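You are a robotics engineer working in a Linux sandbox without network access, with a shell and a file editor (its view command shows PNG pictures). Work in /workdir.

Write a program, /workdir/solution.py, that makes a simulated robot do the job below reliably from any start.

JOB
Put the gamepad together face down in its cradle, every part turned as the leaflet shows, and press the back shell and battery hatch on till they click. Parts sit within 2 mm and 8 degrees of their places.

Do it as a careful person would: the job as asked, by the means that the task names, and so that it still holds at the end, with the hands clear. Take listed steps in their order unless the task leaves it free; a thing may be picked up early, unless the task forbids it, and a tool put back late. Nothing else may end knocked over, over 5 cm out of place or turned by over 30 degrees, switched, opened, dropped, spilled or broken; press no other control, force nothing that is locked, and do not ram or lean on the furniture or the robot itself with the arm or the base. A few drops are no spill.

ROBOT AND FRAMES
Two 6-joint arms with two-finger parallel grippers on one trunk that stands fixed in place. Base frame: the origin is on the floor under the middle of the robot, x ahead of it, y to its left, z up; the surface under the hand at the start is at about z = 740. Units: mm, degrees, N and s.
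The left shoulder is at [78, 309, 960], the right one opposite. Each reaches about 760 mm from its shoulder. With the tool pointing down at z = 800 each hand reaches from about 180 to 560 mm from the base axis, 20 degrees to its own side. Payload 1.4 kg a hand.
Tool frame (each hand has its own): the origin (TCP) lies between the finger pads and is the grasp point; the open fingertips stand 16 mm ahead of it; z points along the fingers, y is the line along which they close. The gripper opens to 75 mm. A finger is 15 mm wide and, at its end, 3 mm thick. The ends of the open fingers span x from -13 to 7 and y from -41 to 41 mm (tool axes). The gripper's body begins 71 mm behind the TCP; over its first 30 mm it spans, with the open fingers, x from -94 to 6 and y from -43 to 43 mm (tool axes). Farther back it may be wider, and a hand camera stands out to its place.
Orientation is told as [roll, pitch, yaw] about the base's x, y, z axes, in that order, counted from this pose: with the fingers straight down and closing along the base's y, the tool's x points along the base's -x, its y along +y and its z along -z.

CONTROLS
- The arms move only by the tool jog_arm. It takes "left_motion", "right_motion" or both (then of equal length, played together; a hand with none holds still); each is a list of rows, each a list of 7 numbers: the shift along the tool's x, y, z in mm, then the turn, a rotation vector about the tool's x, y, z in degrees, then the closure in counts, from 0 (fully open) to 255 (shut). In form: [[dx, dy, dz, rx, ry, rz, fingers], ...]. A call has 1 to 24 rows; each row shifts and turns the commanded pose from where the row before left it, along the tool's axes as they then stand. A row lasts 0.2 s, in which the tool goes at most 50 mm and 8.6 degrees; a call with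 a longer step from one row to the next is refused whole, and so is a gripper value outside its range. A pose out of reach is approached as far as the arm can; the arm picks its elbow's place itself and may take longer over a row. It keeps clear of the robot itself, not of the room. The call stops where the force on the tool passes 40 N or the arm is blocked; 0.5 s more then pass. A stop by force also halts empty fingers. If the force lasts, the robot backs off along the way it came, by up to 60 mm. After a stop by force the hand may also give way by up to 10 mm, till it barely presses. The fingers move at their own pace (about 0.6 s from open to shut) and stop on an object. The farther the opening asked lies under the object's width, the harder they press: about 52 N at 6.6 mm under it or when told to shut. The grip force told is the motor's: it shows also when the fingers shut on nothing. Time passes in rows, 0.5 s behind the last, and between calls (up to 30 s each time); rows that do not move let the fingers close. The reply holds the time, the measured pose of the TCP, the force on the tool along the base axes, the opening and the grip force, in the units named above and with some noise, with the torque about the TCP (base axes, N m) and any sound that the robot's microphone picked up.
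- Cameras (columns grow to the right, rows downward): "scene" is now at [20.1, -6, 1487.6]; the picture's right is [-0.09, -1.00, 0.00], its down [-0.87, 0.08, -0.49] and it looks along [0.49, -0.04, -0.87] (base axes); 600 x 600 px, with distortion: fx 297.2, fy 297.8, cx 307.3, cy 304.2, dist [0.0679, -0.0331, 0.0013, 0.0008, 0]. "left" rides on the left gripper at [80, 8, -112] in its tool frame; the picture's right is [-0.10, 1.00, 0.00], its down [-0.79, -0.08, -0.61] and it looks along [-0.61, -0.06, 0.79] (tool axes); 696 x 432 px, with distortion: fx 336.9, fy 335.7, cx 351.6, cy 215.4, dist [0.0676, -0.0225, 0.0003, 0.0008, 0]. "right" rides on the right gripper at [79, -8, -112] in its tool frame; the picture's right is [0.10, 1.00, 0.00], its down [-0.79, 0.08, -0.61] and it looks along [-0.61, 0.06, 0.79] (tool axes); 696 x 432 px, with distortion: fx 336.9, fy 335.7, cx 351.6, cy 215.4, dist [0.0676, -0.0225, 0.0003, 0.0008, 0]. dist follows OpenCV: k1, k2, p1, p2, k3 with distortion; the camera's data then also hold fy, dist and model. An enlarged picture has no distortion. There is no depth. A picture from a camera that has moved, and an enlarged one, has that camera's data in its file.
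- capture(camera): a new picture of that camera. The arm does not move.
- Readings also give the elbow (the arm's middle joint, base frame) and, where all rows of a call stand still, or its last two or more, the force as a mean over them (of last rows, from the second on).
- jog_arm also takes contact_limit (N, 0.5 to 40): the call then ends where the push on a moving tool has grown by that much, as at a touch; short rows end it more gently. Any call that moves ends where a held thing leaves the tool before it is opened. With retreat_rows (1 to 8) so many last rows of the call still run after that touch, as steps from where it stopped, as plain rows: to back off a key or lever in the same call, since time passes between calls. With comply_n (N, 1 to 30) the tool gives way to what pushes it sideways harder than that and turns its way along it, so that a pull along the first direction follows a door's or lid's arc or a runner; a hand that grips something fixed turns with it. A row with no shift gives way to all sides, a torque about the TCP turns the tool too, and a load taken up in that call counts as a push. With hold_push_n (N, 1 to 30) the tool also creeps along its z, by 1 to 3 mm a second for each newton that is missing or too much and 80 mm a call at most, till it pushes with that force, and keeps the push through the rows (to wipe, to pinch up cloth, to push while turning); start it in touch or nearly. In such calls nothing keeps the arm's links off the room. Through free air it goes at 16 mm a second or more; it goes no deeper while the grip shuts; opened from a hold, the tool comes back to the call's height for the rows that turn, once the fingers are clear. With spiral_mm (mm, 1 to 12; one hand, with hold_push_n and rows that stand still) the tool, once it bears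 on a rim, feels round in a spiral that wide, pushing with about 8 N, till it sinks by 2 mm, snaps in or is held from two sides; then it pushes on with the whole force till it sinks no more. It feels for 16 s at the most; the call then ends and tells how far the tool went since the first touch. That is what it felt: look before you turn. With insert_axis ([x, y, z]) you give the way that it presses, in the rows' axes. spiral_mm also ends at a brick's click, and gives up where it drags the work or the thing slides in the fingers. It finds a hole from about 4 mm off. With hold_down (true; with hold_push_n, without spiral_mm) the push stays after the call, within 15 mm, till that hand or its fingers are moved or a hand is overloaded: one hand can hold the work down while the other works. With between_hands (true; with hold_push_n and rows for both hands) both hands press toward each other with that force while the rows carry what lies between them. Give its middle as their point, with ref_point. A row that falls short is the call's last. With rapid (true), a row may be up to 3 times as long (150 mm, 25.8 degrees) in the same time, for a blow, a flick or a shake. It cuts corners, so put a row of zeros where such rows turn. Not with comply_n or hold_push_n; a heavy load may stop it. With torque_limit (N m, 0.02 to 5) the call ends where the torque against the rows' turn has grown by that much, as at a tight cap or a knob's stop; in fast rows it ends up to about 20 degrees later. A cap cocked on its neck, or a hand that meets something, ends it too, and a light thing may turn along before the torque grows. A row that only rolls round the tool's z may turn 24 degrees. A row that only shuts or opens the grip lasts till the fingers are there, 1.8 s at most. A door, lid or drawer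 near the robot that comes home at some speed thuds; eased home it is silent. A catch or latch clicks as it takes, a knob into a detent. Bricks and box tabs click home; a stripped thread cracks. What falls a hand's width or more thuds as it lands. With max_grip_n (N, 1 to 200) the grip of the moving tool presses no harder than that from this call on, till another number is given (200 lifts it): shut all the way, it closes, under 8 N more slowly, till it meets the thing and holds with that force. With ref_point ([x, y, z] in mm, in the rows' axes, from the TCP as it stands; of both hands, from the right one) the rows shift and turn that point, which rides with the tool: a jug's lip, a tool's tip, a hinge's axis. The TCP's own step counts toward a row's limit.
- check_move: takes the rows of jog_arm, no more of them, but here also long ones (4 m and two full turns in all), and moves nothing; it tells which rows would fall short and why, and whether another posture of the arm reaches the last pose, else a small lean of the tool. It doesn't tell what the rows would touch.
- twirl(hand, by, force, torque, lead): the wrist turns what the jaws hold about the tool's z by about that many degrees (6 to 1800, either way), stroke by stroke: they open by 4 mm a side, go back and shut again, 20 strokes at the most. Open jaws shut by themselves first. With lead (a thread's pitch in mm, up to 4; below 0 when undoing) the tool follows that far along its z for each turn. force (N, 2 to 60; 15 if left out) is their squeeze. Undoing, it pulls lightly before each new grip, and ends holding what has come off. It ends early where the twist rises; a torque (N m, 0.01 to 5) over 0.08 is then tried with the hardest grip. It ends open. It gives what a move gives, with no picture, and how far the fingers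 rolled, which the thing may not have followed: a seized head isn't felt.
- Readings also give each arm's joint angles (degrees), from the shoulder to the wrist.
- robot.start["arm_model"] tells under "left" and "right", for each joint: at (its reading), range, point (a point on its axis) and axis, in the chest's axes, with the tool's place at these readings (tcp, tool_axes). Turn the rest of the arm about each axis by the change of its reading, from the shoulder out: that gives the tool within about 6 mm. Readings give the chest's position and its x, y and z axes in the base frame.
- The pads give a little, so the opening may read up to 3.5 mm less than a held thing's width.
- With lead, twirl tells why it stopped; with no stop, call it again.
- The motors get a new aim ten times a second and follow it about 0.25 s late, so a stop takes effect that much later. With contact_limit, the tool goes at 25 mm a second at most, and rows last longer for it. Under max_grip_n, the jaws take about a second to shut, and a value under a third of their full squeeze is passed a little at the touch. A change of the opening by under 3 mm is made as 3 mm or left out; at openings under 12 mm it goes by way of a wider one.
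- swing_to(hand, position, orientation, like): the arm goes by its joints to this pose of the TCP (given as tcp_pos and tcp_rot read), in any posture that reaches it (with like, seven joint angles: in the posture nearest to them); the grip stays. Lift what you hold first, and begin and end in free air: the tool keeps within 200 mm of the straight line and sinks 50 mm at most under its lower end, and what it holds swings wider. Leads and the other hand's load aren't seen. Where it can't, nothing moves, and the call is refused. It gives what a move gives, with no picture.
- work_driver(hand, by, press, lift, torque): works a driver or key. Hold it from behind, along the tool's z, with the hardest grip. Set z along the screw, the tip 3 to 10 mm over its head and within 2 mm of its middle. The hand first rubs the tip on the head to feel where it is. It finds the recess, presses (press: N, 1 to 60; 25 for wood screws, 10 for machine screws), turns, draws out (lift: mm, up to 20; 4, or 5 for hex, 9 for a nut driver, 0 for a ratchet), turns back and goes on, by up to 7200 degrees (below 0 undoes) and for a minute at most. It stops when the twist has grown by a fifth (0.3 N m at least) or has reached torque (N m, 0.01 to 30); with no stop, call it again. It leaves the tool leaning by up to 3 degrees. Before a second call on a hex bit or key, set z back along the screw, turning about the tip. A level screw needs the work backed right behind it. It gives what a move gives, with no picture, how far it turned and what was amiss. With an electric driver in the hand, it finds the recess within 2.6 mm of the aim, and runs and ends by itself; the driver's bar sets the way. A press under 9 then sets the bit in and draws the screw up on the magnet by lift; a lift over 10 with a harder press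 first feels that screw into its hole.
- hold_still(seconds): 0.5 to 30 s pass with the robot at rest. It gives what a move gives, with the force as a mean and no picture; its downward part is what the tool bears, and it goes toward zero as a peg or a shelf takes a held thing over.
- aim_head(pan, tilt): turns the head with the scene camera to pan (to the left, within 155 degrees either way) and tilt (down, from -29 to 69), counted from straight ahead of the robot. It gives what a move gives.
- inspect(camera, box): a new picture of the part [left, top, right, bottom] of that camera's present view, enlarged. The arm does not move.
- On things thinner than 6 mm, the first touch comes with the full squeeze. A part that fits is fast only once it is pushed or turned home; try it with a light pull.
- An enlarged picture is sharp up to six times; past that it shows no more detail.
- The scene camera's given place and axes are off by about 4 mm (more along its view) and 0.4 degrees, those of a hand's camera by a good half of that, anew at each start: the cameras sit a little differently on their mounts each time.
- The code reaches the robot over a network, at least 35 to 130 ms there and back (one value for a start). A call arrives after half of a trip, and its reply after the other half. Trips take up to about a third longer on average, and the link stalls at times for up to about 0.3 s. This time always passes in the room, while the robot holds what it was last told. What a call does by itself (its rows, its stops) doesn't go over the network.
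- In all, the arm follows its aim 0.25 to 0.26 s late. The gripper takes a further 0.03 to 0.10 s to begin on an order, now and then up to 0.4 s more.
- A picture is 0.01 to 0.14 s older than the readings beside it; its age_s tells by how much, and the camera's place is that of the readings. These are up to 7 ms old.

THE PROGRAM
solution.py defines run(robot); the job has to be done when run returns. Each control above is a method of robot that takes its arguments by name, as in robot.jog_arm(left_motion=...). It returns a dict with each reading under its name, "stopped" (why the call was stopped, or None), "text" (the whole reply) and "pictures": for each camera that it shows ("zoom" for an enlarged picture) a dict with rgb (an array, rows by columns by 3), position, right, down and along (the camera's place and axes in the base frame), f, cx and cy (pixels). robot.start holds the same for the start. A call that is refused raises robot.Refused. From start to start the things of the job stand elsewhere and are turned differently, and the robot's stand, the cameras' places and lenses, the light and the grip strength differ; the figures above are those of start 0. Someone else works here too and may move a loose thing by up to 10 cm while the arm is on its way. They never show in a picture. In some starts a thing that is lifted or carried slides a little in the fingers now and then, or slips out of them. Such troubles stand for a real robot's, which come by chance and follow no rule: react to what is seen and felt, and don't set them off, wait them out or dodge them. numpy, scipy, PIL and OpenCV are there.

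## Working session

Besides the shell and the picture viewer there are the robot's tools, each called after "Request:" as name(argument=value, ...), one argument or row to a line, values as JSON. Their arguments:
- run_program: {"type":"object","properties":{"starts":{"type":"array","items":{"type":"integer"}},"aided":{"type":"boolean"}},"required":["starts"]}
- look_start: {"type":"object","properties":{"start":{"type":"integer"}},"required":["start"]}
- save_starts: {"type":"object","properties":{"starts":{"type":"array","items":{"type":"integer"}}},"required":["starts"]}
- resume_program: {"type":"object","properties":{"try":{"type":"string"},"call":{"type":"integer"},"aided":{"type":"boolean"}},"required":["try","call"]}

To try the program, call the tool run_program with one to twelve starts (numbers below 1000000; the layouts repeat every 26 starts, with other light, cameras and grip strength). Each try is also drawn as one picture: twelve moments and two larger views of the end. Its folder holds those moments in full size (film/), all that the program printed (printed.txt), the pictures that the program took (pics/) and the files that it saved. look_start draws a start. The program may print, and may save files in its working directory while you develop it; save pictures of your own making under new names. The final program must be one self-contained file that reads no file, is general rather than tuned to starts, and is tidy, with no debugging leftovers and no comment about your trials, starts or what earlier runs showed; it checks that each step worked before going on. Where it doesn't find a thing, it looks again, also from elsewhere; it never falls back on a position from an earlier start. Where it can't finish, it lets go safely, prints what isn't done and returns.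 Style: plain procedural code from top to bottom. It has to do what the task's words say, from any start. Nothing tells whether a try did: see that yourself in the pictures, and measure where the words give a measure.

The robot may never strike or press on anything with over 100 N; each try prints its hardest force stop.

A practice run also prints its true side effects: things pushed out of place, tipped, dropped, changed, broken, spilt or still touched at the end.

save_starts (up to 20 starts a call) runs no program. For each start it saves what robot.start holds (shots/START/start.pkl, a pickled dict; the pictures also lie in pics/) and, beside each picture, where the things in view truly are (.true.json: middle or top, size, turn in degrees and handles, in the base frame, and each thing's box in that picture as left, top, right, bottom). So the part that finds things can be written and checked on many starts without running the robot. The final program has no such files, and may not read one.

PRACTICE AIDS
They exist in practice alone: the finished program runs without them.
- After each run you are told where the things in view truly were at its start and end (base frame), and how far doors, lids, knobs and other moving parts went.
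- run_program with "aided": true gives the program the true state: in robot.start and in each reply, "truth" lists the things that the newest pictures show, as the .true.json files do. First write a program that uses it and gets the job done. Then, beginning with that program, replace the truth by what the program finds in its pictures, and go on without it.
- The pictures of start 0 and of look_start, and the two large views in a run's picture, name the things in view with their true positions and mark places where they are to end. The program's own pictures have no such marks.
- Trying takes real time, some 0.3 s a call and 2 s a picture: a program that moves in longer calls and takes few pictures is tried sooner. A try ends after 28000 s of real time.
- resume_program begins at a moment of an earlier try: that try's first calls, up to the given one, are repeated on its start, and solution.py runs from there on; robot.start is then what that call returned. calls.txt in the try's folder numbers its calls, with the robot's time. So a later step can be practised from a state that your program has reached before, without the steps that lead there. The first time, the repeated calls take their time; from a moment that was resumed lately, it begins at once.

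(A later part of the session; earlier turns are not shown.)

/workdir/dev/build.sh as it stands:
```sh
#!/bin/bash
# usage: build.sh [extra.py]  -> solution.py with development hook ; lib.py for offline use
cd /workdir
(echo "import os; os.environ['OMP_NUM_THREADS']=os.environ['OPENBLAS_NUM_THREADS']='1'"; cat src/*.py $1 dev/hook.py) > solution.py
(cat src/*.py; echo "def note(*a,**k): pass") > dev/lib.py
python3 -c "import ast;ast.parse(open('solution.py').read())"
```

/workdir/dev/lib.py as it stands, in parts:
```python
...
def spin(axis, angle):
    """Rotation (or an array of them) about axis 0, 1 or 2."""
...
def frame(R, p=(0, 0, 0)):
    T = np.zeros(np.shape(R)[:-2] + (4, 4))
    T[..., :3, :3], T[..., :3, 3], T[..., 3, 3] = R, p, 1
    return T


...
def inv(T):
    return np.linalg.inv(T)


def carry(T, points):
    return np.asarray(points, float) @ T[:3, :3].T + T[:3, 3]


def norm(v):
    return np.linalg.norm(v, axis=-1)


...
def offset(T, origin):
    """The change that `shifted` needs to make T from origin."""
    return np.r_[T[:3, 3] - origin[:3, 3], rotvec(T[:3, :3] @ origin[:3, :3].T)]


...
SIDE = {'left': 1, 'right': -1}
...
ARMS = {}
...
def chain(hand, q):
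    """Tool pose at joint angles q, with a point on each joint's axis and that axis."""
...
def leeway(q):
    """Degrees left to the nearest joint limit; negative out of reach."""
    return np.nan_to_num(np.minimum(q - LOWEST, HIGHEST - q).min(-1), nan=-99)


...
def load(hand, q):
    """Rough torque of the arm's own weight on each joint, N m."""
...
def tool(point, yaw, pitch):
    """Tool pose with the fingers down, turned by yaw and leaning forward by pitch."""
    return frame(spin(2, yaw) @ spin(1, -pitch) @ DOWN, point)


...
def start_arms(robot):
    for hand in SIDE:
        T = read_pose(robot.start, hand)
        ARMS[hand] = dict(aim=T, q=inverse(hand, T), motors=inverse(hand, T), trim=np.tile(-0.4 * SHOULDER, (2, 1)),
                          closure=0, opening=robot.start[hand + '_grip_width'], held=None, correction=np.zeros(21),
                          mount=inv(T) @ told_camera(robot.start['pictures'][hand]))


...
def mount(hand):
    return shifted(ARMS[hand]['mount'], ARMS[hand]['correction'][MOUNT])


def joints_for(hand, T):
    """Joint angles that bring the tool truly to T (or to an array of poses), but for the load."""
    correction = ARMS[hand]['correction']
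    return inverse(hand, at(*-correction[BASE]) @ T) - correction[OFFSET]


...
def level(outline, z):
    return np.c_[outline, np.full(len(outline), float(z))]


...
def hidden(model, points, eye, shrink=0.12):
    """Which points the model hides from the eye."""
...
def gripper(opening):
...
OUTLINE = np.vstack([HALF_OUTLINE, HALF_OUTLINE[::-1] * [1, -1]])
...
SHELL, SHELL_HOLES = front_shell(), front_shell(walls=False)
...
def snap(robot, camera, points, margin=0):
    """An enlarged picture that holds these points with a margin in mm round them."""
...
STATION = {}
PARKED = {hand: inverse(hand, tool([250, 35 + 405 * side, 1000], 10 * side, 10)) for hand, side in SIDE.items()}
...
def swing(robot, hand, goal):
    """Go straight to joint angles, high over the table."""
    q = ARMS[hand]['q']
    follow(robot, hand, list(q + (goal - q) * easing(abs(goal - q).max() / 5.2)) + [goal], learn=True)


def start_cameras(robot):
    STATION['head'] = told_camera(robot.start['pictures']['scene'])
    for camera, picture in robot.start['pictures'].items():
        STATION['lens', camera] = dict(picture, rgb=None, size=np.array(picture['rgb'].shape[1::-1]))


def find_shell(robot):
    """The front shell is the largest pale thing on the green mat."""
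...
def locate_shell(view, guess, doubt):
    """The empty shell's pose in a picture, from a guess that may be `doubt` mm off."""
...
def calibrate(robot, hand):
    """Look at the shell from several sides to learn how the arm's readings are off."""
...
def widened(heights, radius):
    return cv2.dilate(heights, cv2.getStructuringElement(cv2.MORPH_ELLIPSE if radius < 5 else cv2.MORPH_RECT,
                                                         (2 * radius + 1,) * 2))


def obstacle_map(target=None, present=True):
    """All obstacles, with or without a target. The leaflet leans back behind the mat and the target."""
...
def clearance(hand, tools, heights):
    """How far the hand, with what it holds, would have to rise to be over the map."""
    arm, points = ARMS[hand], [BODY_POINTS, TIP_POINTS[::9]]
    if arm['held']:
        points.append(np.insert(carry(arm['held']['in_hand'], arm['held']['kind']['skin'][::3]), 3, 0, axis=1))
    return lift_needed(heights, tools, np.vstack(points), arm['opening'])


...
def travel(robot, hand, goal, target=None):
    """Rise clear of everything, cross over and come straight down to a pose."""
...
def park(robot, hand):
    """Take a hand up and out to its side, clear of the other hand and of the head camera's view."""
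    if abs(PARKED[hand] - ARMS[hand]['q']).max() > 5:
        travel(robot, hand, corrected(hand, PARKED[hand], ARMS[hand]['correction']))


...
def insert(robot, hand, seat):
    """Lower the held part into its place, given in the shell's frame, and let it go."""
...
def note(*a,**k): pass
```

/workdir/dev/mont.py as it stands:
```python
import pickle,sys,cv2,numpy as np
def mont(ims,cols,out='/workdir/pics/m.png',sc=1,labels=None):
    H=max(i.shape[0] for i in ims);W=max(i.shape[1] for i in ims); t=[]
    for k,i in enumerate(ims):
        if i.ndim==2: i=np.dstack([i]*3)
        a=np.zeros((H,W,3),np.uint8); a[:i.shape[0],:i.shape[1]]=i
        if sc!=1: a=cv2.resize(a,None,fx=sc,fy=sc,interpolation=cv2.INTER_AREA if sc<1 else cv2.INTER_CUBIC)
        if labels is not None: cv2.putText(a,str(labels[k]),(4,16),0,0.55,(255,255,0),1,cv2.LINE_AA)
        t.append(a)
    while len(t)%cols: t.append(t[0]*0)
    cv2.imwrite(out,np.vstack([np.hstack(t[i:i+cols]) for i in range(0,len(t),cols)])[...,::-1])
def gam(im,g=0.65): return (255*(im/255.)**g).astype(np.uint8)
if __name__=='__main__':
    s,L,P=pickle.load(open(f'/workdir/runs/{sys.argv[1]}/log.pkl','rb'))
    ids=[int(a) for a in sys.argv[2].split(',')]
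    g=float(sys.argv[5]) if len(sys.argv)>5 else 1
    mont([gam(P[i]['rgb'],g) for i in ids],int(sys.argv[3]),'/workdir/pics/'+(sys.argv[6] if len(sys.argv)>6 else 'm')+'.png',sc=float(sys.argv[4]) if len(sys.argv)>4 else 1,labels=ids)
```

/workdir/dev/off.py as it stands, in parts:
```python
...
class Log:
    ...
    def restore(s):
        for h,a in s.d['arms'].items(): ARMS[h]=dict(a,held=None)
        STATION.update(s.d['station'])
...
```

```bash
cd /workdir; cat src/i_find.py; ls dev runs; cat dev/off.py dev/resume.sh dev/fin.py dev/ed.py
```

```text
# ---------------------------------------------------------------- finding parts

def balance(view):
    """Learn a camera's colour cast from the mat."""
    grid = np.mgrid[-105:170:5, -330:330:5].reshape(2, -1).T
    pixels = project(view, carry(STATION['cradle'], level(grid, MAT - PLATE)))
    colours = sample(smooth(view), pixels[((pixels > 0) & (pixels < view['size'])).all(1)])[:, 0]
    colours = colours[colours[:, 1] > 1.15 * colours[:, 0]]
    lit = colours[colours[:, 1] >= np.percentile(colours[:, 1], 40)]
    STATION['gain', view['camera']] = np.float32(COLOURS['mat'] / np.median(lit, axis=0))


def likeness(camera, colours, wanted):
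    """How well colours in a picture agree with a wanted one (0 to 1), allowing for shade and gloss."""
    wanted = np.log(np.float32(wanted) + 12)
    difference = np.log(colours * STATION['gain', camera] + 12) - wanted
    shade, vividness = difference.mean(-1, keepdims=True), norm(wanted - wanted.mean(-1, keepdims=True))
    hue = norm(difference - shade) / (0.09 + 0.25 * vividness)
    return np.exp(-0.5 * (hue ** 2 + (shade[..., 0] / 0.55) ** 2))


def colour_match(kind, T, view, others=()):
    """How well the picture has a part's colours where the part would show them."""
    sight = carry(inv(T), view['pose'][:3, 3]) - kind['skin']
    facing = (kind['normals'] * sight).sum(1) / norm(sight)
    weights = np.maximum(facing - 0.25, 0) * (0.3 + np.maximum(kind['normals'] @ T[2, :3], 0)) * kind['tints'].any(1)
    seen = np.nonzero(weights)[0]
    seen = seen[in_sight(kind['model'], T, view, kind['skin'][seen], others)]
    if len(seen) < 3:
        return 0
    colours = sample(smooth(view), project(view, carry(T, kind['skin'][seen])))[:, 0]
    return np.average(likeness(view['camera'], colours, kind['tints'][seen]), weights=weights[seen])


def reduced(view, factor):
    if ('reduced', factor) not in view:
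        rgb = cv2.resize(view['rgb'], None, fx=1 / factor, fy=1 / factor, interpolation=cv2.INTER_AREA)
        view['reduced', factor] = dict(camera=view['camera'], rgb=rgb, f=view['f'] / factor, size=np.array(rgb.shape[1::-1]),
                                       centre=(view['centre'] + 0.5) / factor - 0.5)
    view['reduced', factor].update(pose=view['pose'], blockers=view['blockers'])
    return view['reduced', factor]


def reduction(model, scale):
    """How far a picture can be reduced for a rough search."""
    return max(1, round(scale * (model['radius'] / 10) ** 0.6 / 2.4))


def pixels_per_mm(view, point):
    return view['f'] / ((point - view['pose'][:3, 3]) @ view['pose'][:3, 2])


def lying(kind, R, view, point, floor=None):
    """The pose, on the line of sight to a point, at which a part turned by R lies on the ground."""
    pixel, skin, floor = project(view, point), kind['skin'] @ R.T, STATION['floor'] if floor is None else floor
    point = on_level(view, pixel, MAT - skin[:, 2].min())[0]
    for _ in range(2):
        point = on_level(view, pixel, (height_at(floor, skin + point) - skin[:, 2]).max())[0]
    return frame(R, point)


def ranked(pairs):
    return sorted(pairs, key=lambda pair: -pair[0])


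def usualness(kind, T):
    """Most parts lie the right way up, and few of the others lean."""
    upright = (T[2, :3] @ kind['symmetries'][:, :3, 2].T).max()
    resting = (T[2, :3] @ kind['symmetries'][:, :3, :3] @ kind['lies'][:, 2].T).max()
    return 1 if upright > 0.985 else 0.9 if resting > 0.985 else 0.82


def judge(kind, T, view, prior, others=(), reaches=(4, 2.5), expected=None):
    """Fit a part in one picture and score the result by its edges and colours."""
    T, support, _ = fit(kind['model'], T, [view], prior, others, reaches, expected, gap=3)
    return support * (0.25 + 0.75 * np.sqrt(colour_match(kind, T, view, others))), T


def recognise(kind, view, poses, reach, doubt, others=()):
    """Try poses up to `reach` mm from where a part is thought to be, and lean the best ones. Gives a
    score and a pose."""
    model, scale = kind['model'], pixels_per_mm(view, poses[0][:3, 3])
    factor = reduction(model, scale)
    small, tilt_doubt = reduced(view, factor), min(scale / 2, 6)
    prior = belief(doubt, doubt, doubt, tilt_doubt, tilt_doubt, 20)

    def judged(results, view, *reaches):
        results = [judge(kind, T, view, prior, others, *reaches) for _, T in results]
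        return ranked((score * usualness(kind, T), T) for score, T in results)

    def best_of(poses, reach, count):
        rests = {}
        for start in poses:
            T, votes = slide(model, start, small, reach, others, 1 + (scale / factor > 1.7))
            sight = T[:3, 3] - view['pose'][:3, 3]
            T = at(*sight * (start[2, 3] - T[2, 3]) / min(sight[2], -0.3 * norm(sight))) @ T
            rests.setdefault(tuple(T[2, :3].round()), []).append((votes * usualness(kind, T), T))
        slid = [(votes * (0.3 + colour_match(kind, T, small, others)), T)
                for rest in rests.values() for votes, T in ranked(rest)[:3]]
        return judged(ranked(slid)[:count], small)

    results = best_of(poses, reach, 6)
    if results[0][0] > 0.2:
        leans = np.vstack([level(circle(0, 0, 14, 6), 0), level(circle(0, 0, 28, 6), 0), [(0, 0, 6), (0, 0, -6)]])
        results += best_of([shifted(T, np.r_[0, 0, 0, lean]) for _, T in results[:2] for lean in leans], 3, 3)
    return judged(ranked(results)[:3], view, (2 * factor + 1, factor + 2, 2.5)[factor == 1:])[0]


def silhouettes(view, bodies):
    mask = np.zeros(view['rgb'].shape[:2], np.uint8)
    for model, T in bodies:
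        for piece in model['solids']:
            corners = np.int32(project(view, carry(T, piece['points'])).clip(-3000, 3000))
            cv2.fillConvexPoly(mask, cv2.convexHull(corners), 1)
    return mask


def candidates(kind, views, known):
    """Places where the head camera sees a new patch of a part's colour and size, the likeliest first."""
    found, radius = [], min(kind['model']['radius'], 40)
    for view in views:
        small = reduced(view, 2)
        scale, new = small['f'] / 850, 1 - widened(silhouettes(small, known), 2)
        like = likeness('scene', smooth(small), COLOURS[kind['colour']]) * new
        inner, outer = (cv2.GaussianBlur(like, (0, 0), k * radius * scale) for k in (0.35, 1.1))
        edges = edge_map(small, 1) * new[..., None]
        edges = cv2.GaussianBlur(np.dstack([edges, norm(edges)]), (0, 0), 0.6 * radius * scale)
        response = (inner - 0.5 * outer) * np.minimum((edges[..., 2] - norm(edges[..., :2])) * radius / 1.5, 1)
        peaks = (response == widened(response, int(radius * scale))) & (response > 0.01)
        found += zip(response[peaks], on_level(small, np.argwhere(peaks)[:, ::-1].reshape(-1, 2), MAT + 10))
    places = []
    for _, point in ranked(found):
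        x, y, _ = carry(inv(STATION['cradle']), point)
        if -205 < x < 262 and -440 < y < 345 and all(norm(point - other) > radius for other in places):
            places.append(point)
    return places


def overlap(heights, kind, T):
    return np.mean(height_at(heights, carry(T, kind['skin'])) > 0)


def missing(name, parts):
    """How many more parts of a kind are needed than there are in a list."""
    return sum(step == name for step, _ in STEPS[len(PLACED):]) - sum(part['name'] == name for part in parts)


def survey(robot, names):
    """Look the whole work place over with the head camera for the loose parts of these kinds."""
    for hand in SIDE:
        park(robot, hand)
    views = [snap(robot, 'scene', carry(STATION['cradle'], [x, y, 0])) for x in (-80, 140) for y in (240, 40, -160, -340)]
    LOOSE[:] = [part for part in LOOSE if part['name'] not in names]
    claimed, seen = STATION['fixed'] * (STATION['fixed'] > PLATE - 0.5), []
    for part in LOOSE:
        stamp(claimed, part['kind']['model']['solids'], part['pose'])
    known = [(part['kind']['model'], part['pose']) for part in LOOSE] + [(CRADLE, STATION['cradle']), (TRUNK, at())]
    known += [(gripper(75), tool_pose(hand)) for hand in SIDE]
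    for name in [name for name in KINDS if name in names]:
        kind, radius = KINDS[name], KINDS[name]['model']['radius']
        sure = 0.56 if radius < 30 else 0.43
        mistaken = [place for other, place in MISTAKEN if other == name]
        for point in candidates(kind, views, known)[:8 + len(mistaken)]:
            if missing(name, LOOSE + [part for part in seen if part['score'] > sure]) <= 0:
                break
            view = min(views, key=lambda v: abs(project(v, point) - v['size'] / 2).max())
            if radius > 50 or abs(project(view, point) - 300).max() + 1.2 * radius * pixels_per_mm(view, point) > 300:
                view = snap(robot, 'scene', point, 1.6 * radius)
            poses = [lying(kind, R, view, point) for R in kind['lies']]
            score, T = recognise(kind, view, poses, min(radius * 0.7, 14) + radius ** 2 / 130, 2)
            T = lying(kind, T[:3, :3], view, T[:3, 3])
            score *= 0.6 ** sum(norm(T[:3, 3] - place) < radius for place in mistaken)
            note('candidate', name, view=view, items=[(kind['model'], T)], score=score, T=T, colour=colour_match(kind, T, view))
            if not any(part['score'] > score and norm(T[:3, 3] - part['pose'][:3, 3]) < radius / 2 for part in seen):
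                seen = [part for part in seen if part['name'] != name or norm(T[:3, 3] - part['pose'][:3, 3]) > radius / 2]
                seen.append(dict(name=name, kind=kind, pose=T, score=score))
        known += [(kind['model'], part['pose']) for part in seen if part['name'] == name and part['score'] > sure]
    for part in sorted(seen, key=lambda p: -p['score']):
        if missing(part['name'], LOOSE) > 0 and part['score'] * (1 - overlap(claimed, part['kind'], part['pose'])) > 0.2:
            LOOSE.append(part)
            stamp(claimed, part['kind']['model']['solids'], part['pose'])
dev:
an1.py
an10.py
an11.py
an12.py
an13.py
an14.py
an15.py
an16.py
an17.py
an18.py
an19.py
an2.py
an20.py
an21.py
an22.py
an23.py
an24.py
an3.py
an4.py
an5.py
an6.py
an8.py
an9.py
ba1.py
ba2.py
ba3.py
base0.py
bf.py
build.sh
bund.py
bundle.py
ed.py
fin.py
hook.py
k1.py
kin0.py
lib.py
mm.py
mont.py
off.py
parts.py
parts2.py
parts3.py
plot.py
poses7.pkl
r1.py
r2.py
r3.py
r4.py
r5.py
r6.py
r7.py
r8.py
r9.py
resume.sh
shellpar.pkl
t.py
t12.py
t13.py
t14.py
t15.py
t16.py
t17.py
t18.py
t19.py
t20.py
t21.py
t22.py
t23.py
t24.py
t25.py
t26.py
t8.py
t9.py
tp.py
ts.py
util.py
views6.pkl
vis.py

runs:
002_start1
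003_start0
004_start1
004_start10
004_start11
004_start12
004_start2
004_start3
004_start4
004_start5
004_start6
004_start7
004_start8
004_start9
005_start0
006_start0
007_start0
008_start0
008_start1
008_start2
009_start0
010_start0
011_start0
012_start0
012_start2
013_start1
014_start0
014_start10
014_start11
014_start12
014_start2
014_start3
014_start4
014_start5
014_start6
014_start7
014_start8
014_start9
015_start2
016_start0
016_start2
017_start0
017_start2
018_start0
019_start0
019_start2
020_start0
021_start0
021_start2
022_start0
022_start2
023_start0
023_start2
024_start2
024_start3
024_start4
024_start6
025_start6
025_start8
import os; os.environ['OMP_NUM_THREADS']=os.environ['OPENBLAS_NUM_THREADS']='1'
import lib, pickle, glob, json, sys, time
from lib import *
from mont import mont, gam
np.set_printoptions(precision=2,suppress=True,linewidth=220)
for f in glob.glob('/workdir/pics/m*.png'): os.remove(f) if time.time()-os.path.getmtime(f)>45 else 0
def rundir(run): return run if run.startswith('/') else glob.glob(f'/workdir/runs/{run}*')[0]
class Log:
    def __init__(s,run):
        s.dir=rundir(run); s.d=pickle.load(open(s.dir+'/log.pkl','rb')); s.views=s.d['views']; s.notes=s.d['notes']; s.files=sorted(glob.glob(s.dir+'/pics/*_zoom.png'),key=lambda f:int(os.path.basename(f).split('_')[0]))
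    def __getitem__(s,n):
        v=dict(s.views[n]); v['rgb']=cv2.imread(s.files[n])[...,::-1].copy()
        v['blockers']=[(gripper(v['opening']),v['tool'])] if 'tool' in v else []
        return v
    def items(s,n):
        M={'shell':SHELL,'holes':SHELL_HOLES,**{k:v['model'] for k,v in getattr(lib,'KINDS',{}).items()}}
        return [(M[name],T) for m,w,its in s.notes if m==n for name,T in its if name in M]
    def restore(s):
        for h,a in s.d['arms'].items(): ARMS[h]=dict(a,held=None)
        STATION.update(s.d['station'])
def draw(view,items,g=0.7,others=(),im=None):
    im=gam(view['rgb'],g) if im is None else im; cols=[(255,0,0),(0,255,255),(255,255,0),(255,0,255)]
    for k,(M,T) in enumerate(items):
        P,D=edge_points(M,T,view,others,gap=4,most=1200)
        if len(P):
            for u,v in project(view,carry(T,P)): cv2.circle(im,(int(round(u*16)),int(round(v*16))),8,cols[k%4],-1,cv2.LINE_AA,4)
    return im
def p6(T): return np.r_[T[:3,3],rotvec(T[:3,:3])]
def ortho(view,T,z,xr,yr,s=5,g=0.6,grid=10):
    """x up, y left"""
    xs=np.arange(xr[1],xr[0],-1/s); ys=np.arange(yr[1],yr[0],-1/s); Y,X=np.meshgrid(ys,xs)
    uv=project(view,carry(T,np.c_[X.ravel(),Y.ravel(),np.full(X.size,z)])).reshape(*X.shape,2).astype(np.float32)
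    im=gam(cv2.remap(view['rgb'],uv,None,cv2.INTER_CUBIC),g)
    for x in range(int(np.ceil(xr[0]/grid))*grid,xr[1],grid):
        for y in range(int(np.ceil(yr[0]/grid))*grid,yr[1],grid):
            cv2.drawMarker(im,(int((yr[1]-y)*s),int((xr[1]-x)*s)),(255,0,0) if x and y else (0,255,255),cv2.MARKER_CROSS,5)
    return im
if __name__=='__main__':
    L=Log(sys.argv[1]); ids=[]
    for a in sys.argv[2].split(','): ids+=list(range(int(a.split('-')[0]),int(a.split('-')[-1])+1))
    cols=int(sys.argv[3]) if len(sys.argv)>3 else 3; sc=float(sys.argv[4]) if len(sys.argv)>4 else 0.66
    mont([draw(L[i],L.items(i) if len(sys.argv)<=5 else []) for i in ids],cols,sc=sc,labels=ids)
#!/bin/bash
# usage: resume.sh extra.py run_dir checkpoint -> solution.py that goes on from that checkpoint
cd /workdir; dev/build.sh $1
python3 - $2 $3 <<'E'
import sys,pickle,base64,glob
f=glob.glob(f'runs/{sys.argv[1]}*/ck_{sys.argv[2]}.pkl')[0]; b=open(f,'rb').read()
open('solution.py','a').write(f"RESUME = {base64.b64encode(b)!r}\n"); print(f,'call',pickle.loads(b)['call'])
E
import sys,glob,re
for f in sorted(glob.glob(f'/workdir/runs/{sys.argv[1]}*/notes.txt')):
    print(f.split('/')[-2]); name='';last={}
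    for l in open(f):
        w=l.split()
        if len(w)<2 or not l.startswith('c'): continue
        if w[1]=='insert': name=' '.join(w[2:4])[:10]; lift=re.search(r'lift=(\S+)',l)[1]; sinks=[]
        if w[1]=='sink': sinks.append(w[2])
        if w[1]=='observed': last['o']=l[l.index('['):].strip()
        if w[1]=='base': last['b']=last.get('b2'); last['b2']=re.search(r'total=\[(\S+ \S+ \S+)',l)[1]
        if w[1]=='held': last['h']=re.search(r'off=\[(\S+ \S+ \S+)',l)[1]
        if w[1] in('BLOCKED','SEAT'): print(f"{w[0]:5}{name:10} {w[1][:4]} lift {lift} obs {last['o']} base {last['b' if w[1]=='SEAT' else 'b2']} | sink {' '.join(sinks)}"); sinks=[]
def sub(f,*pairs):
    f=f if '/' in f else __import__('glob').glob('/workdir/src/'+f+'*')[0]
    s=open(f).read()
    for a,b in zip(pairs[::2],pairs[1::2]):
        assert a in s,(f,a)
        s=s.replace(a,b)
    open(f,'w').write(s)
def between(f,a,b,new):
    f=f if '/' in f else __import__('glob').glob('/workdir/src/'+f+'*')[0]
    s=open(f).read(); i=s.index(a); j=s.index(b,i+1) if b else len(s)
    open(f,'w').write(s[:i]+new+s[j:])
```

```bash
cd /workdir; cat > dev/r10.py <<'E'
def run(robot):
    start_arms(robot); start_cameras(robot)
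    for hand in SIDE: swing(robot, hand, PARKED[hand])
    note('shell', find_shell(robot), STATION['cradle'])
    rng = np.random.default_rng(int(abs(robot.start['left_tcp_pos'][0]) * 10))
    for hand in SIDE:
        calibrate(robot, hand)
        middle = carry(STATION['cradle'], [-15, 0, 0]); corners = carry(STATION['cradle'], level(OUTLINE, 5))
        heights = widened(obstacle_map(), 20) + 55
        pool = []
        while len(pool) < 500:
            p = [rng.uniform(230, 680), SIDE[hand] * rng.uniform(-260, 420), rng.uniform(820, 1050)]
            T = tool(p, rng.uniform(-170, 170), rng.uniform(-35, 45)) @ frame(spin(0, rng.uniform(-35, 35)))
            q = joints_for(hand, T)
            if leeway(q) < 8 or abs(q[0]) > 85: continue
            cam = T @ mount(hand); local = carry(inv(cam), corners)
            if local[:, 2].min() < 100 or (abs(local[:, :2] / local[:, 2:]) > [0.9, 0.55]).any(): continue
            s = cam[:3, 3] - middle
            if s[2] / norm(s) < 0.45 or norm(s) > 460: continue
            if clearance(hand, T, heights)[0] > 0 or hidden(gripper(75), carry(inv(T), corners), mount(hand)[:3, 3]).mean() > 0.15: continue
            _, pts, _ = chain(hand, q)
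            if pts[3:, 0].min() < 215 or (SIDE[hand] * pts[:, 1]).min() < -200 or SIDE[hand] * T[1, 3] > 420: continue
            pool.append((q, T))
        Q = np.array([q for q, _ in pool]); Z = (Q - Q.mean(0)) / Q.std(0); chosen = [0]
        while len(chosen) < 55: chosen.append(np.min([norm(Z - Z[k]) for k in chosen], 0).argmax())
        while chosen:
            k = min(chosen, key=lambda k: abs(Q[k] - ARMS[hand]['q']).max()); chosen.remove(k)
            try: travel(robot, hand, pool[k][1])
            except Failure as why: note('FAILED', why); continue
            view = snap(robot, hand, corners, 12)
            T, support, information = locate_shell(view, STATION['cradle'], 5)
            note('wide', hand, view=view, items=[(SHELL, T)], support=support, off=offset(T, STATION['cradle']), q=view['q'])
        park(robot, hand)
E
dev/build.sh dev/r10.py; cat > /tmp/x.py <<'E'
import sys; sys.path.insert(0,'/workdir/dev')
from off import *
L=Log('024_start4'); L.restore()
import pickle
s=pickle.load(open(glob.glob('/workdir/shots/4/start.pkl')[0],'rb'))
print(json.dumps(s['arm_model'])[:2500])
E
python3 /tmp/x.py
```

```text
{"left": {"at": [-16.18, 7.03, 0.0, 99.96, 73.96, 90.43, -15.46], "range": [[-148.0, 173.0], [-88.0, 118.0], [0.0, 0.0], [2.0, 175.0], [-88.0, 88.0], [2.0, 178.0], [-118.0, 118.0]], "point": [[60.0, 300.0, -40.9], [79.2, 305.6, 0.0], [79.2, 305.6, 0.0], [110.2, 314.6, 262.0], [352.1, 384.7, 247.8], [388.8, 395.4, 173.1], [350.3, 384.5, 138.5]], "axis": [[0.0, 0.0, -1.0], [-0.2787, 0.9604, 0.0], [0.0, 0.0, 0.0], [-0.2787, 0.9604, 0.0], [-0.2787, 0.9604, 0.0], [0.9602, 0.2787, -0.0167], [0.0181, -0.0026, 0.9998]], "slides": [false, false, false, false, false, false, false], "tcp": [303.9, 384.3, 8.3], "tool_axes": [[-0.9998, -0.0126, 0.0181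], [-0.0125, 0.9999, 0.0028], [-0.0181, 0.0026, -0.9998]]}, "right": {"at": [-4.56, 1.15, 0.0, 106.09, 72.74, 89.57, -5.46], "range": [[-148.0, 173.0], [-88.0, 118.0], [0.0, 0.0], [2.0, 175.0], [-88.0, 88.0], [2.0, 178.0], [-118.0, 118.0]], "point": [[60.0, -300.0, -40.9], [79.9, -301.6, 0.0], [79.9, -301.6, 0.0], [85.2, -302.0, 263.9], [336.2, -322.0, 248.6], [375.6, -325.1, 174.7], [336.3, -321.7, 139.3]], "axis": [[0.0, 0.0, 1.0], [0.0794, 0.9968, 0.0], [0.0, 0.0, 0.0], [0.0794, 0.9968, 0.0], [0.0794, 0.9968, 0.0], [-0.9968, 0.0794, -0.0004], [0.001, 0.0074, -1.0]], "slides": [false, false, false, false, false, false, false], "tcp": [292.4, -321.5, 8.3], "tool_axes": [[-0.9999, -0.0157, -0.0011], [-0.0157, 0.9999, 0.0074], [0.001, 0.0074, -1.0]]}}
```

Request:
run_program(
  starts=[0,4,8,10],
)

```text
start 0: the program ran to its end; ended at 479 s after 271 calls; force stops 0; side effects: none; picture: runs/026_start0/film.png
truly, at the start (base frame, mm): pad button middle [373.0, 71.0, 757.0], turned -142.0 degrees; pad button middle [369.0, 248.0, 757.0], turned 126.0 degrees; pad button middle [615.0, 226.0, 757.0], turned 110.0 degrees; home button middle [534.0, -22.0, 757.0], turned 8.0 degrees; pad button middle [505.0, 213.0, 757.0], turned -83.0 degrees; large contact pad middle [550.0, 195.0, 759.0], turned -82.0 degrees; shoulder button middle [637.0, 255.0, 756.0], turned -3.0 degrees; rumble motor middle [397.0, -165.0, 758.0], turned -80.0 degrees; menu button middle [434.0, 247.0, 757.0], turned 6.0 degrees; large contact pad middle [550.0, 125.0, 759.0], turned -102.0 degrees; shoulder button middle [603.0, 88.0, 756.0], turned 79.0 degrees; rumble motor middle [377.0, -230.0, 758.0], turned -138.0 degrees; direction pad middle [510.0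, 254.0, 757.0], turned 42.0 degrees; small contact pad middle [615.0, 165.0, 759.0], turned -98.0 degrees; gamepad circuit board middle [600.0, -65.0, 760.0], turned -86.0 degrees; penlight cell middle [444.0, -201.0, 760.0], turned 96.0 degrees
truly, at the end (base frame, mm): pad button middle [373.0, 71.0, 757.0], turned -142.0 degrees; pad button middle [369.0, 248.0, 757.0], turned 126.0 degrees; pad button middle [615.0, 226.0, 757.0], turned 110.0 degrees; home button middle [534.0, -22.0, 757.0], turned 8.0 degrees; pad button middle [505.0, 213.0, 757.0], turned -83.0 degrees; menu button middle [679.0, 92.0, 747.0], turned 84.0 degrees; large contact pad middle [550.0, 195.0, 759.0], turned -82.0 degrees; shoulder button middle [637.0, 255.0, 756.0], turned -3.0 degrees; rumble motor middle [397.0, -165.0, 758.0], turned -80.0 degrees; menu button middle [434.0, 247.0, 757.0], turned 6.0 degrees; large contact pad middle [550.0, 125.0, 759.0], turned -102.0 degrees; shoulder button middle [603.0, 88.0, 756.0], turned 79.0 degrees; rumble motor middle [377.0, -230.0, 758.0], turned -138.0 degrees; direction pad middle [510.0, 254.0, 757.0], turned 42.0 degrees; small contact pad middle [615.0, 165.0, 759.0], turned -98.0 degrees; gamepad circuit board middle [600.0, -65.0, 760.0], turned -86.0 degrees
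real 495 cpu 38

start 4: the program ran to its end; ended at 474 s after 273 calls; force stops 0; side effects: none; picture: runs/026_start4/film.png
truly, at the start (base frame, mm): pad button middle [344.0, -67.0, 747.0], turned -74.0 degrees; pad button middle [343.0, 166.0, 747.0], turned 120.0 degrees; pad button middle [537.0, -51.0, 757.0], turned -70.0 degrees; home button middle [618.0, -28.0, 757.0], turned 178.0 degrees; pad button middle [536.0, -15.0, 757.0], turned 106.0 degrees; menu button middle [411.0, 195.0, 757.0], turned 127.0 degrees; large contact pad middle [550.0, 145.0, 759.0], turned -82.0 degrees; shoulder button middle [531.0, 214.0, 756.0], turned -76.0 degrees; rumble motor middle [384.0, -262.0, 758.0], turned 16.0 degrees; menu button middle [623.0, 174.0, 757.0], turned -25.0 degrees; large contact pad middle [550.0, 75.0, 759.0], turned -102.0 degrees; shoulder button middle [620.0, 62.0, 756.0], turned -157.0 degrees; rumble motor middle [489.0, -301.0, 758.0], turned -165.0 degrees; direction pad middle [577.0, 211.0, 757.0], turned 64.0 degrees; small contact pad middle [615.0, 115.0, 759.0], turned -98.0 degrees; gamepad circuit board middle [600.0, -115.0, 760.0], turned -86.0 degrees
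truly, at the end (base frame, mm): pad button middle [344.0, -67.0, 747.0], turned -74.0 degrees; pad button middle [343.0, 166.0, 747.0], turned 120.0 degrees; pad button middle [537.0, -51.0, 757.0], turned -70.0 degrees; home button middle [618.0, -28.0, 757.0], turned 178.0 degrees; pad button middle [536.0, -15.0, 757.0], turned 106.0 degrees; menu button middle [411.0, 195.0, 757.0], turned 127.0 degrees; large contact pad middle [550.0, 145.0, 759.0], turned -82.0 degrees; shoulder button middle [531.0, 214.0, 756.0], turned -76.0 degrees; rumble motor middle [384.0, -262.0, 758.0], turned 16.0 degrees; menu button middle [623.0, 174.0, 757.0], turned -25.0 degrees; large contact pad middle [550.0, 75.0, 759.0], turned -102.0 degrees; shoulder button middle [620.0, 62.0, 756.0], turned -157.0 degrees; rumble motor middle [489.0, -301.0, 758.0], turned -165.0 degrees; direction pad middle [577.0, 211.0, 757.0], turned 64.0 degrees; small contact pad middle [615.0, 115.0, 759.0], turned -98.0 degrees; gamepad circuit board middle [600.0, -115.0, 760.0], turned -86.0 degrees
real 489 cpu 40

start 8: the program ran to its end; ended at 476 s after 273 calls; force stops 0; side effects: none; picture: runs/026_start8/film.png
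truly, at the start (base frame, mm): pad button middle [248.0, 182.0, 747.0], turned -6.0 degrees; pad button middle [412.0, 415.0, 757.0], turned 150.0 degrees; home button middle [463.0, 193.0, 757.0], turned 148.0 degrees; pad button middle [425.0, 193.0, 757.0], turned 114.0 degrees; menu button middle [298.0, 397.0, 757.0], turned 157.0 degrees; large contact pad middle [450.0, 345.0, 759.0], turned -82.0 degrees; shoulder button middle [400.0, 232.0, 756.0], turned -133.0 degrees; rumble motor middle [564.0, -9.0, 754.0], turned -117.0 degrees; menu button middle [538.0, 394.0, 757.0], turned 83.0 degrees; large contact pad middle [450.0, 275.0, 759.0], turned -102.0 degrees; shoulder button middle [433.0, 59.0, 756.0], turned 114.0 degrees; rumble motor middle [379.0, -153.0, 758.0], turned -148.0 degrees; direction pad middle [379.0, 339.0, 757.0], turned 151.0 degrees; small contact pad middle [515.0, 315.0, 759.0], turned -98.0 degrees; gamepad circuit board middle [500.0, 85.0, 760.0], turned -86.0 degrees; penlight cell middle [481.0, -47.0, 757.0], turned 65.0 degrees
truly, at the end (base frame, mm): pad button middle [248.0, 182.0, 747.0], turned -6.0 degrees; pad button middle [412.0, 415.0, 757.0], turned 150.0 degrees; home button middle [463.0, 193.0, 757.0], turned 148.0 degrees; pad button middle [425.0, 193.0, 757.0], turned 114.0 degrees; menu button middle [298.0, 397.0, 757.0], turned 157.0 degrees; large contact pad middle [450.0, 345.0, 759.0], turned -82.0 degrees; shoulder button middle [400.0, 232.0, 756.0], turned -133.0 degrees; rumble motor middle [564.0, -9.0, 754.0], turned -117.0 degrees; menu button middle [538.0, 394.0, 757.0], turned 83.0 degrees; large contact pad middle [450.0, 275.0, 759.0], turned -102.0 degrees; shoulder button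 middle [433.0, 59.0, 756.0], turned 114.0 degrees; rumble motor middle [379.0, -153.0, 758.0], turned -148.0 degrees; direction pad middle [379.0, 339.0, 757.0], turned 151.0 degrees; small contact pad middle [515.0, 315.0, 759.0], turned -98.0 degrees; gamepad circuit board middle [500.0, 85.0, 760.0], turned -86.0 degrees; penlight cell middle [481.0, -47.0, 757.0], turned 65.0 degrees
real 508 cpu 44

start 10: the program ran to its end; ended at 476 s after 271 calls; force stops 0; side effects: none; picture: runs/026_start10/film.png
truly, at the start (base frame, mm): pad button middle [398.0, 141.0, 747.0], turned 70.0 degrees; pad button middle [499.0, 240.0, 757.0], turned 114.0 degrees; home button middle [504.0, 311.0, 757.0], turned 61.0 degrees; pad button middle [673.0, 292.0, 757.0], turned 177.0 degrees; menu button middle [450.0, 260.0, 759.0], turned -90.0 degrees; large contact pad middle [600.0, 245.0, 759.0], turned -82.0 degrees; shoulder button middle [561.0, 291.0, 756.0], turned 172.0 degrees; rumble motor middle [422.0, -224.0, 758.0], turned -41.0 degrees; menu button middle [576.0, 42.0, 757.0], turned 20.0 degrees; large contact pad middle [600.0, 175.0, 759.0], turned -102.0 degrees; shoulder button middle [518.0, 136.0, 756.0], turned 178.0 degrees; rumble motor middle [561.0, -198.0, 758.0], turned 18.0 degrees; direction pad middle [608.0, 85.0, 757.0], turned -113.0 degrees; small contact pad middle [665.0, 215.0, 759.0], turned -98.0 degrees; gamepad circuit board middle [650.0, -15.0, 760.0], turned -86.0 degrees; penlight cell middle [500.0, -130.0, 758.0], turned -90.0 degrees
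truly, at the end (base frame, mm): pad button middle [398.0, 141.0, 747.0], turned 70.0 degrees; pad button middle [499.0, 240.0, 757.0], turned 114.0 degrees; home button middle [504.0, 311.0, 757.0], turned 61.0 degrees; pad button middle [673.0, 292.0, 757.0], turned 177.0 degrees; menu button middle [450.0, 260.0, 759.0], turned -90.0 degrees; large contact pad middle [600.0, 245.0, 759.0], turned -82.0 degrees; shoulder button middle [561.0, 291.0, 756.0], turned 172.0 degrees; rumble motor middle [422.0, -224.0, 758.0], turned -41.0 degrees; menu button middle [576.0, 42.0, 757.0], turned 20.0 degrees; large contact pad middle [600.0, 175.0, 759.0], turned -102.0 degrees; shoulder button middle [518.0, 136.0, 756.0], turned 178.0 degrees; rumble motor middle [561.0, -198.0, 758.0], turned 18.0 degrees; direction pad middle [608.0, 85.0, 757.0], turned -113.0 degrees; small contact pad middle [665.0, 215.0, 759.0], turned -98.0 degrees; gamepad circuit board middle [650.0, -15.0, 760.0], turned -86.0 degrees; penlight cell middle [500.0, -130.0, 758.0], turned -90.0 degrees
real 481 cpu 37
```

```bash
cd /workdir; for s in 0 4 8 10; do grep -E "shell|calibrated|FAIL|mount" runs/026_start$s/notes.txt | cut -c1-260; done; grep wide runs/026_start4/notes.txt | cut -c1-150 | sed -n '1,110p' | awk 'NR%2'
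```

```text
c4 shell 0.63 [472.3 -30.27 759 -0 -0 -0.29]
c8 mount left #2 support=0.76 T=[2.02 0.7 -2.08 0.02 -0.01 0.01]
c25 calibrated left correction=[0.16 0.82 -0.14 2.2 -0.97 3.59 0 -0.03 -0 0.15 0.09 0 7.24 -3.2 -0.23 -2.34 -0.66 2.03 -0.04 -0.12 -0.07] rms=[0.99 1.01 1.62 0.79 0.46 1.68]
c142 mount right #67 support=0.75 T=[-3.12 -1.56 1.29 -0.04 -0.01 0.01]
c159 calibrated right correction=[-1.32 0.17 0.87 1.27 -1.78 -2.67 -0 0 0 0.02 0.03 -0 3.83 1.83 1.12 2.22 1.74 -1.29 -0.17 -0.14 -0.14] rms=[0.85 0.58 1.61 0.58 0.7 2.29]
c4 shell 0.66 [471.42 -86.23 759 -0 0 0.45]
c9 mount left #2 support=0.70 T=[0.74 -1.37 0.72 0.07 -0.02 -0.04]
c26 calibrated left correction=[1.27 0.67 -0.49 -1.3 1.5 -0.11 0 0 0 0.12 0.21 0 -13.66 -8.22 1.14 -1.11 1.22 -0.81 -0.08 -0.04 0.11] rms=[0.77 0.61 1.39 0.76 0.41 0.97]
c144 mount right #67 support=0.75 T=[-0.11 1.16 4.29 -0.02 -0.01 0.01]
c161 calibrated right correction=[0.32 -0.3 0.53 -3.3 1.41 -5.32 0 0.01 0 0.18 0.17 -0 -11.78 -1.69 1.6 -0.53 -1.29 -4.38 -0.01 -0.18 0.19] rms=[0.81 0.8 0.81 0.67 0.79 1.19]
c4 shell 0.64 [370.5 122.71 759 -0 0 0.15]
c8 mount left #2 support=0.76 T=[-2.71 0.41 2.09 -0.07 -0.01 0.02]
c25 calibrated left correction=[-0.23 -0.13 0.8 0.42 -2 1.3 0 -0.01 -0.01 0.1 0.02 0 2.61 -1.36 0.96 1.95 -0.32 -2.1 0.22 -0.23 -0.01] rms=[1.19 0.57 0.72 0.62 0.49 0.84]
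c142 mount right #67 support=0.77 T=[-3.84 -4.08 3.51 0.03 -0.04 0.04]
c159 calibrated right correction=[-0.08 0.52 -0.54 -3.74 0.19 -3.03 -0 0.01 -0 0.15 0.15 -0 -20.81 2.95 2.44 2.78 3.86 -3.65 0.05 -0.04 0.08] rms=[0.8 1.29 1.18 0.68 0.48 0.93]
c4 shell 0.63 [526.51 21.45 759 0 -0 -0.28]
c8 mount left #2 support=0.74 T=[0.69 0.17 -0.92 -0 -0 0.01]
c25 calibrated left correction=[0.57 0.09 0.34 -0.27 1.62 1.44 0 0 0 0.16 0.19 0 4.6 2.55 0.82 -0.97 -0.13 0.86 0.03 -0.05 -0.06] rms=[0.79 1.03 1.22 0.6 0.46 0.96]
c142 mount right #67 support=0.79 T=[-0.1 1.64 -2.53 -0.06 -0.02 -0.01]
c159 calibrated right correction=[0.15 0.15 0.26 0.36 2.29 2.93 0 -0.01 0.01 0.03 0.14 0 3.06 3.59 0.6 -0.18 -1.36 2.45 -0.19 -0.22 -0.16] rms=[0.9 0.97 1.6 0.63 0.34 0.88]
c28 wide left #12 support=0.65 off=[-0.47 1.11 -1.03 0.07 0.11 -0.03] q=[-31.35 46.94 64.22 47.32 90.97 22.74]
c32 wide left #14 support=0.62 off=[-1.46 2.49 -1.79 0.17 0.3 -0.18] q=[-30.45 29.35 73.85 73.12 90.82 26.45]
c36 wide left #16 support=0.64 off=[0.36 0.94 0.24 0.27 0.03 -0.21] q=[-48.3 59.5 37.81 79.81 74.77 50.51]
c40 wide left #18 support=0.65 off=[2.24 3.23 -1.65 0.3 0.07 0.14] q=[-29.12 33.02 60.61 64.16 85.27 107.79]
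c44 wide left #20 support=0.64 off=[0.26 2.19 -2.78 0.25 0.16 -0.16] q=[-20.13 40.93 51.14 75.13 112.37 99.14]
c48 wide left #22 support=0.61 off=[-1.14 2.04 -4.86 0.31 0.33 -0.13] q=[-5.43 11.58 106.99 52.73 133.49 94.26]
c52 wide left #24 support=0.61 off=[-0.1 1.41 -4.4 0.37 0.33 -0.01] q=[-13.71 20.73 112.03 19.05 109.24 105.23]
c56 wide left #26 support=0.63 off=[1.52 -0.46 3.82 0 -0.03 0.07] q=[-64.46 38.76 79.82 47.6 49.3 76.66]
c60 wide left #28 support=0.65 off=[1.03 0.15 -0.53 0.17 0.07 -0.21] q=[-51.06 1.14 102.74 65.72 80.83 73.93]
c64 wide left #30 support=0.62 off=[-1.62 1.17 -3.61 0.19 0.47 -0.22] q=[-22.32 15.63 84.03 75.23 118.84 56.83]
c68 wide left #32 support=0.62 off=[-0.32 -0.34 -1.12 -0.11 0.08 -0.16] q=[-32.83 30.56 96.21 42.24 123.69 55.46]
c72 wide left #34 support=0.65 off=[1.22 3.35 -1.54 0.33 0.19 0.16] q=[-35.56 13.11 95.72 37.72 74.85 33.1]
c76 wide left #36 support=0.63 off=[1.05 0.13 -0.68 -0.02 0.15 0.16] q=[-34.94 16.12 122.52 0.43 101.01 35.35]
c80 wide left #38 support=0.66 off=[0.76 0.47 0.83 0.05 0.1 0.03] q=[-57.12 10.76 104.08 42.62 61.48 -6.48]
c84 wide left #40 support=0.63 off=[-0.37 -0.03 0.3 -0.01 -0.03 0.22] q=[-56.12 38.56 85.77 24.27 64.54 -59.83]
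c88 wide left #42 support=0.67 off=[-0.27 -0.71 0.25 -0.15 0.18 -0] q=[-52.07 -1.09 119.95 36.18 88.06 -54.8]
c92 wide left #44 support=0.65 off=[-6.31 0.42 -3.08 0.18 0.66 -0.14] q=[-12.6 28.28 98.72 66.4 119.99 -49.96]
c96 wide left #46 support=0.67 off=[-2.69 -1.03 -1.75 0.04 0.11 -0.08] q=[-22.7 30.88 104.46 35.24 121.73 -66.87]
c100 wide left #48 support=0.63 off=[-0.48 2.91 -2.91 0.33 0.34 0.07] q=[-26.33 -5.26 119.31 41.38 80.41 -8.33]
c104 wide left #50 support=0.64 off=[0.05 -0.93 -1.07 -0.14 0.15 -0] q=[-33.62 7.7 112.2 31.21 115.65 -1.87]
c108 wide left #52 support=0.63 off=[-9.32 -0.2 -3.52 -0.01 0.96 -0.27] q=[5.45 45.99 85.8 76.1 117.85 -5.75]
c112 wide left #54 support=0.71 off=[0.05 -1.32 0.4 -0.44 -0.07 0.04] q=[-42.97 40.88 65.38 54.84 113.22 -32.1]
c116 wide left #56 support=0.64 off=[-0.41 -0.99 -1.42 -0.18 0.09 -0.11] q=[-28.64 64.44 25.75 80.05 119.44 -32.18]
c120 wide left #58 support=0.67 off=[-0.59 -2.19 1 -0.25 -0.01 -0.02] q=[-58.51 28.3 82.94 54.14 94.96 -85.81]
c124 wide left #60 support=0.63 off=[1.05 0.58 -1.39 0.32 -0.3 0.11] q=[-23.88 31.14 65.97 69.72 118.16 -106.44]
c128 wide left #62 support=0.65 off=[-0.47 -1.02 0.74 -0.06 -0.06 -0.2] q=[-56.54 51.1 60.23 64.71 69.16 -97.39]
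c132 wide left #64 support=0.67 off=[-0.81 -1.9 0.03 -0.2 -0.16 0.17] q=[-40.06 26.88 115.32 3.49 107.47 -107.01]
c138 wide left #66 support=0.63 off=[0.18 0.56 -2.08 0.36 0.29 0.15] q=[-32.19 -1.22 151.37 -1.13 90.84 103.83]
c165 wide right #78 support=0.68 off=[1.7 1.26 0.64 0.21 -0.1 0.02] q=[27.53 -1.29 110.97 44.79 63.97 27.9]
c169 wide right #80 support=0.64 off=[-0.22 -1.34 -1.43 -0.23 0.04 0.01] q=[18.37 5.53 108.86 54.13 94.15 8.58]
c173 wide right #82 support=0.67 off=[0.03 -0.06 -0.23 0 0.1 0] q=[46.6 -1.57 116.77 54.93 101.33 -19.83]
c177 wide right #84 support=0.64 off=[1.53 -1.34 -0.11 -0.01 -0.07 -0.05] q=[37.19 14.41 84.28 71.95 105.71 -8.49]
c181 wide right #86 support=0.65 off=[-4.31 -0.91 -2.16 -0.12 0.44 0.14] q=[6.73 16.23 92.51 80.19 78.94 -30.15]
c185 wide right #88 support=0.64 off=[-0.29 -1.06 -0.92 -0.07 0.02 0.14] q=[19.85 41.62 61.89 71.9 80.9 -60.02]
c189 wide right #90 support=0.62 off=[-2.1 -0.43 -1.6 -0.18 -0.14 0.19] q=[5.38 32.01 96.58 41.95 70.21 -89.17]
c193 wide right #92 support=0.64 off=[-2.01 -3.17 -3.8 -0.67 0.08 0.04] q=[2.56 -1.45 114.82 38.46 87.04 -96.54]
c197 wide right #94 support=0.63 off=[0.72 -0.45 1.03 0.14 0.41 -0.23] q=[51.07 5.82 115.48 25.72 109.77 -109.82]
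c201 wide right #96 support=0.62 off=[-0.52 -1.83 -1.11 -0.08 0.26 -0.01] q=[27.21 26.73 95.24 51.1 97.8 -109.58]
c205 wide right #98 support=0.61 off=[1.39 -0.83 0.91 -0.06 0.18 0.15] q=[43.77 56.31 47.32 76.91 102.68 -109.69]
c209 wide right #100 support=0.61 off=[0.69 -1.68 -3.08 -0.29 -0.05 0.17] q=[-6.64 52.46 40.4 80.04 46.68 -109.07]
c213 wide right #102 support=0.63 off=[-0.17 -0.86 0.04 -0.03 0.54 0.16] q=[55.01 1.23 100.71 79.9 121.89 -92.92]
c218 wide right #104 support=0.63 off=[-2.56 0.03 -2.91 -0.08 0.13 0.09] q=[-3.92 -3.21 116.11 72.4 46.87 -62.55]
c222 wide right #106 support=0.61 off=[-0.78 -1.04 -1.54 -0.11 -0.25 -0.23] q=[10.95 11.5 128.19 1.68 72.65 -47.48]
c226 wide right #108 support=0.63 off=[-0.66 -2.33 -3.42 -0.4 0.16 -0.04] q=[3 -20.61 129.05 38.84 86.37 -10.9]
c230 wide right #110 support=0.60 off=[-0.8 -0.19 -1.6 -0.21 -0.02 -0.07] q=[2.65 -11.89 141.19 23.35 51.49 -27.39]
c234 wide right #112 support=0.64 off=[-2.72 0.62 -1.42 0.01 0.49 0.09] q=[-1.13 48.12 80.15 77.34 52.41 27.38]
c238 wide right #114 support=0.65 off=[-0.7 0.58 -2.49 -0.21 0.13 0.1] q=[-4.16 -21.33 135.37 54.49 55.35 57.72]
c242 wide right #116 support=0.64 off=[-0.11 1.03 -0.53 0.1 0.05 0.17] q=[11.88 23.88 106.25 43.87 58.89 75.72]
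c246 wide right #118 support=0.62 off=[1.41 0.31 -1.27 0.19 0.54 -0.01] q=[18.1 39.84 67.38 74.93 56.61 104.18]
c250 wide right #120 support=0.67 off=[3.14 0.73 1.36 0.29 -0.06 -0.02] q=[45.55 28.78 66.03 79.07 102.21 85.84]
c254 wide right #122 support=0.65 off=[1.42 1.56 1.5 0.44 0.08 -0.01] q=[40.17 43.15 74.18 52.5 98.23 55.29]
c258 wide right #124 support=0.68 off=[1.14 0 -0.82 0.08 0.17 -0.03] q=[36.8 -8.46 105.22 75.45 98.16 77.49]
c262 wide right #126 support=0.65 off=[0.39 0.71 -0.65 -0.08 0.07 0.12] q=[33.02 -13.2 135.71 37.29 96.45 84.89]
c266 wide right #128 support=0.68 off=[2.53 1.15 2.11 0.39 -0.05 -0.16] q=[50.87 17.88 86.07 57.4 110.4 107.71]
c270 wide right #130 support=0.65 off=[0.41 -1.69 -1.24 -0.19 0.33 -0.21] q=[42.25 -11.61 123.31 51.59 127.46 33.82]
```

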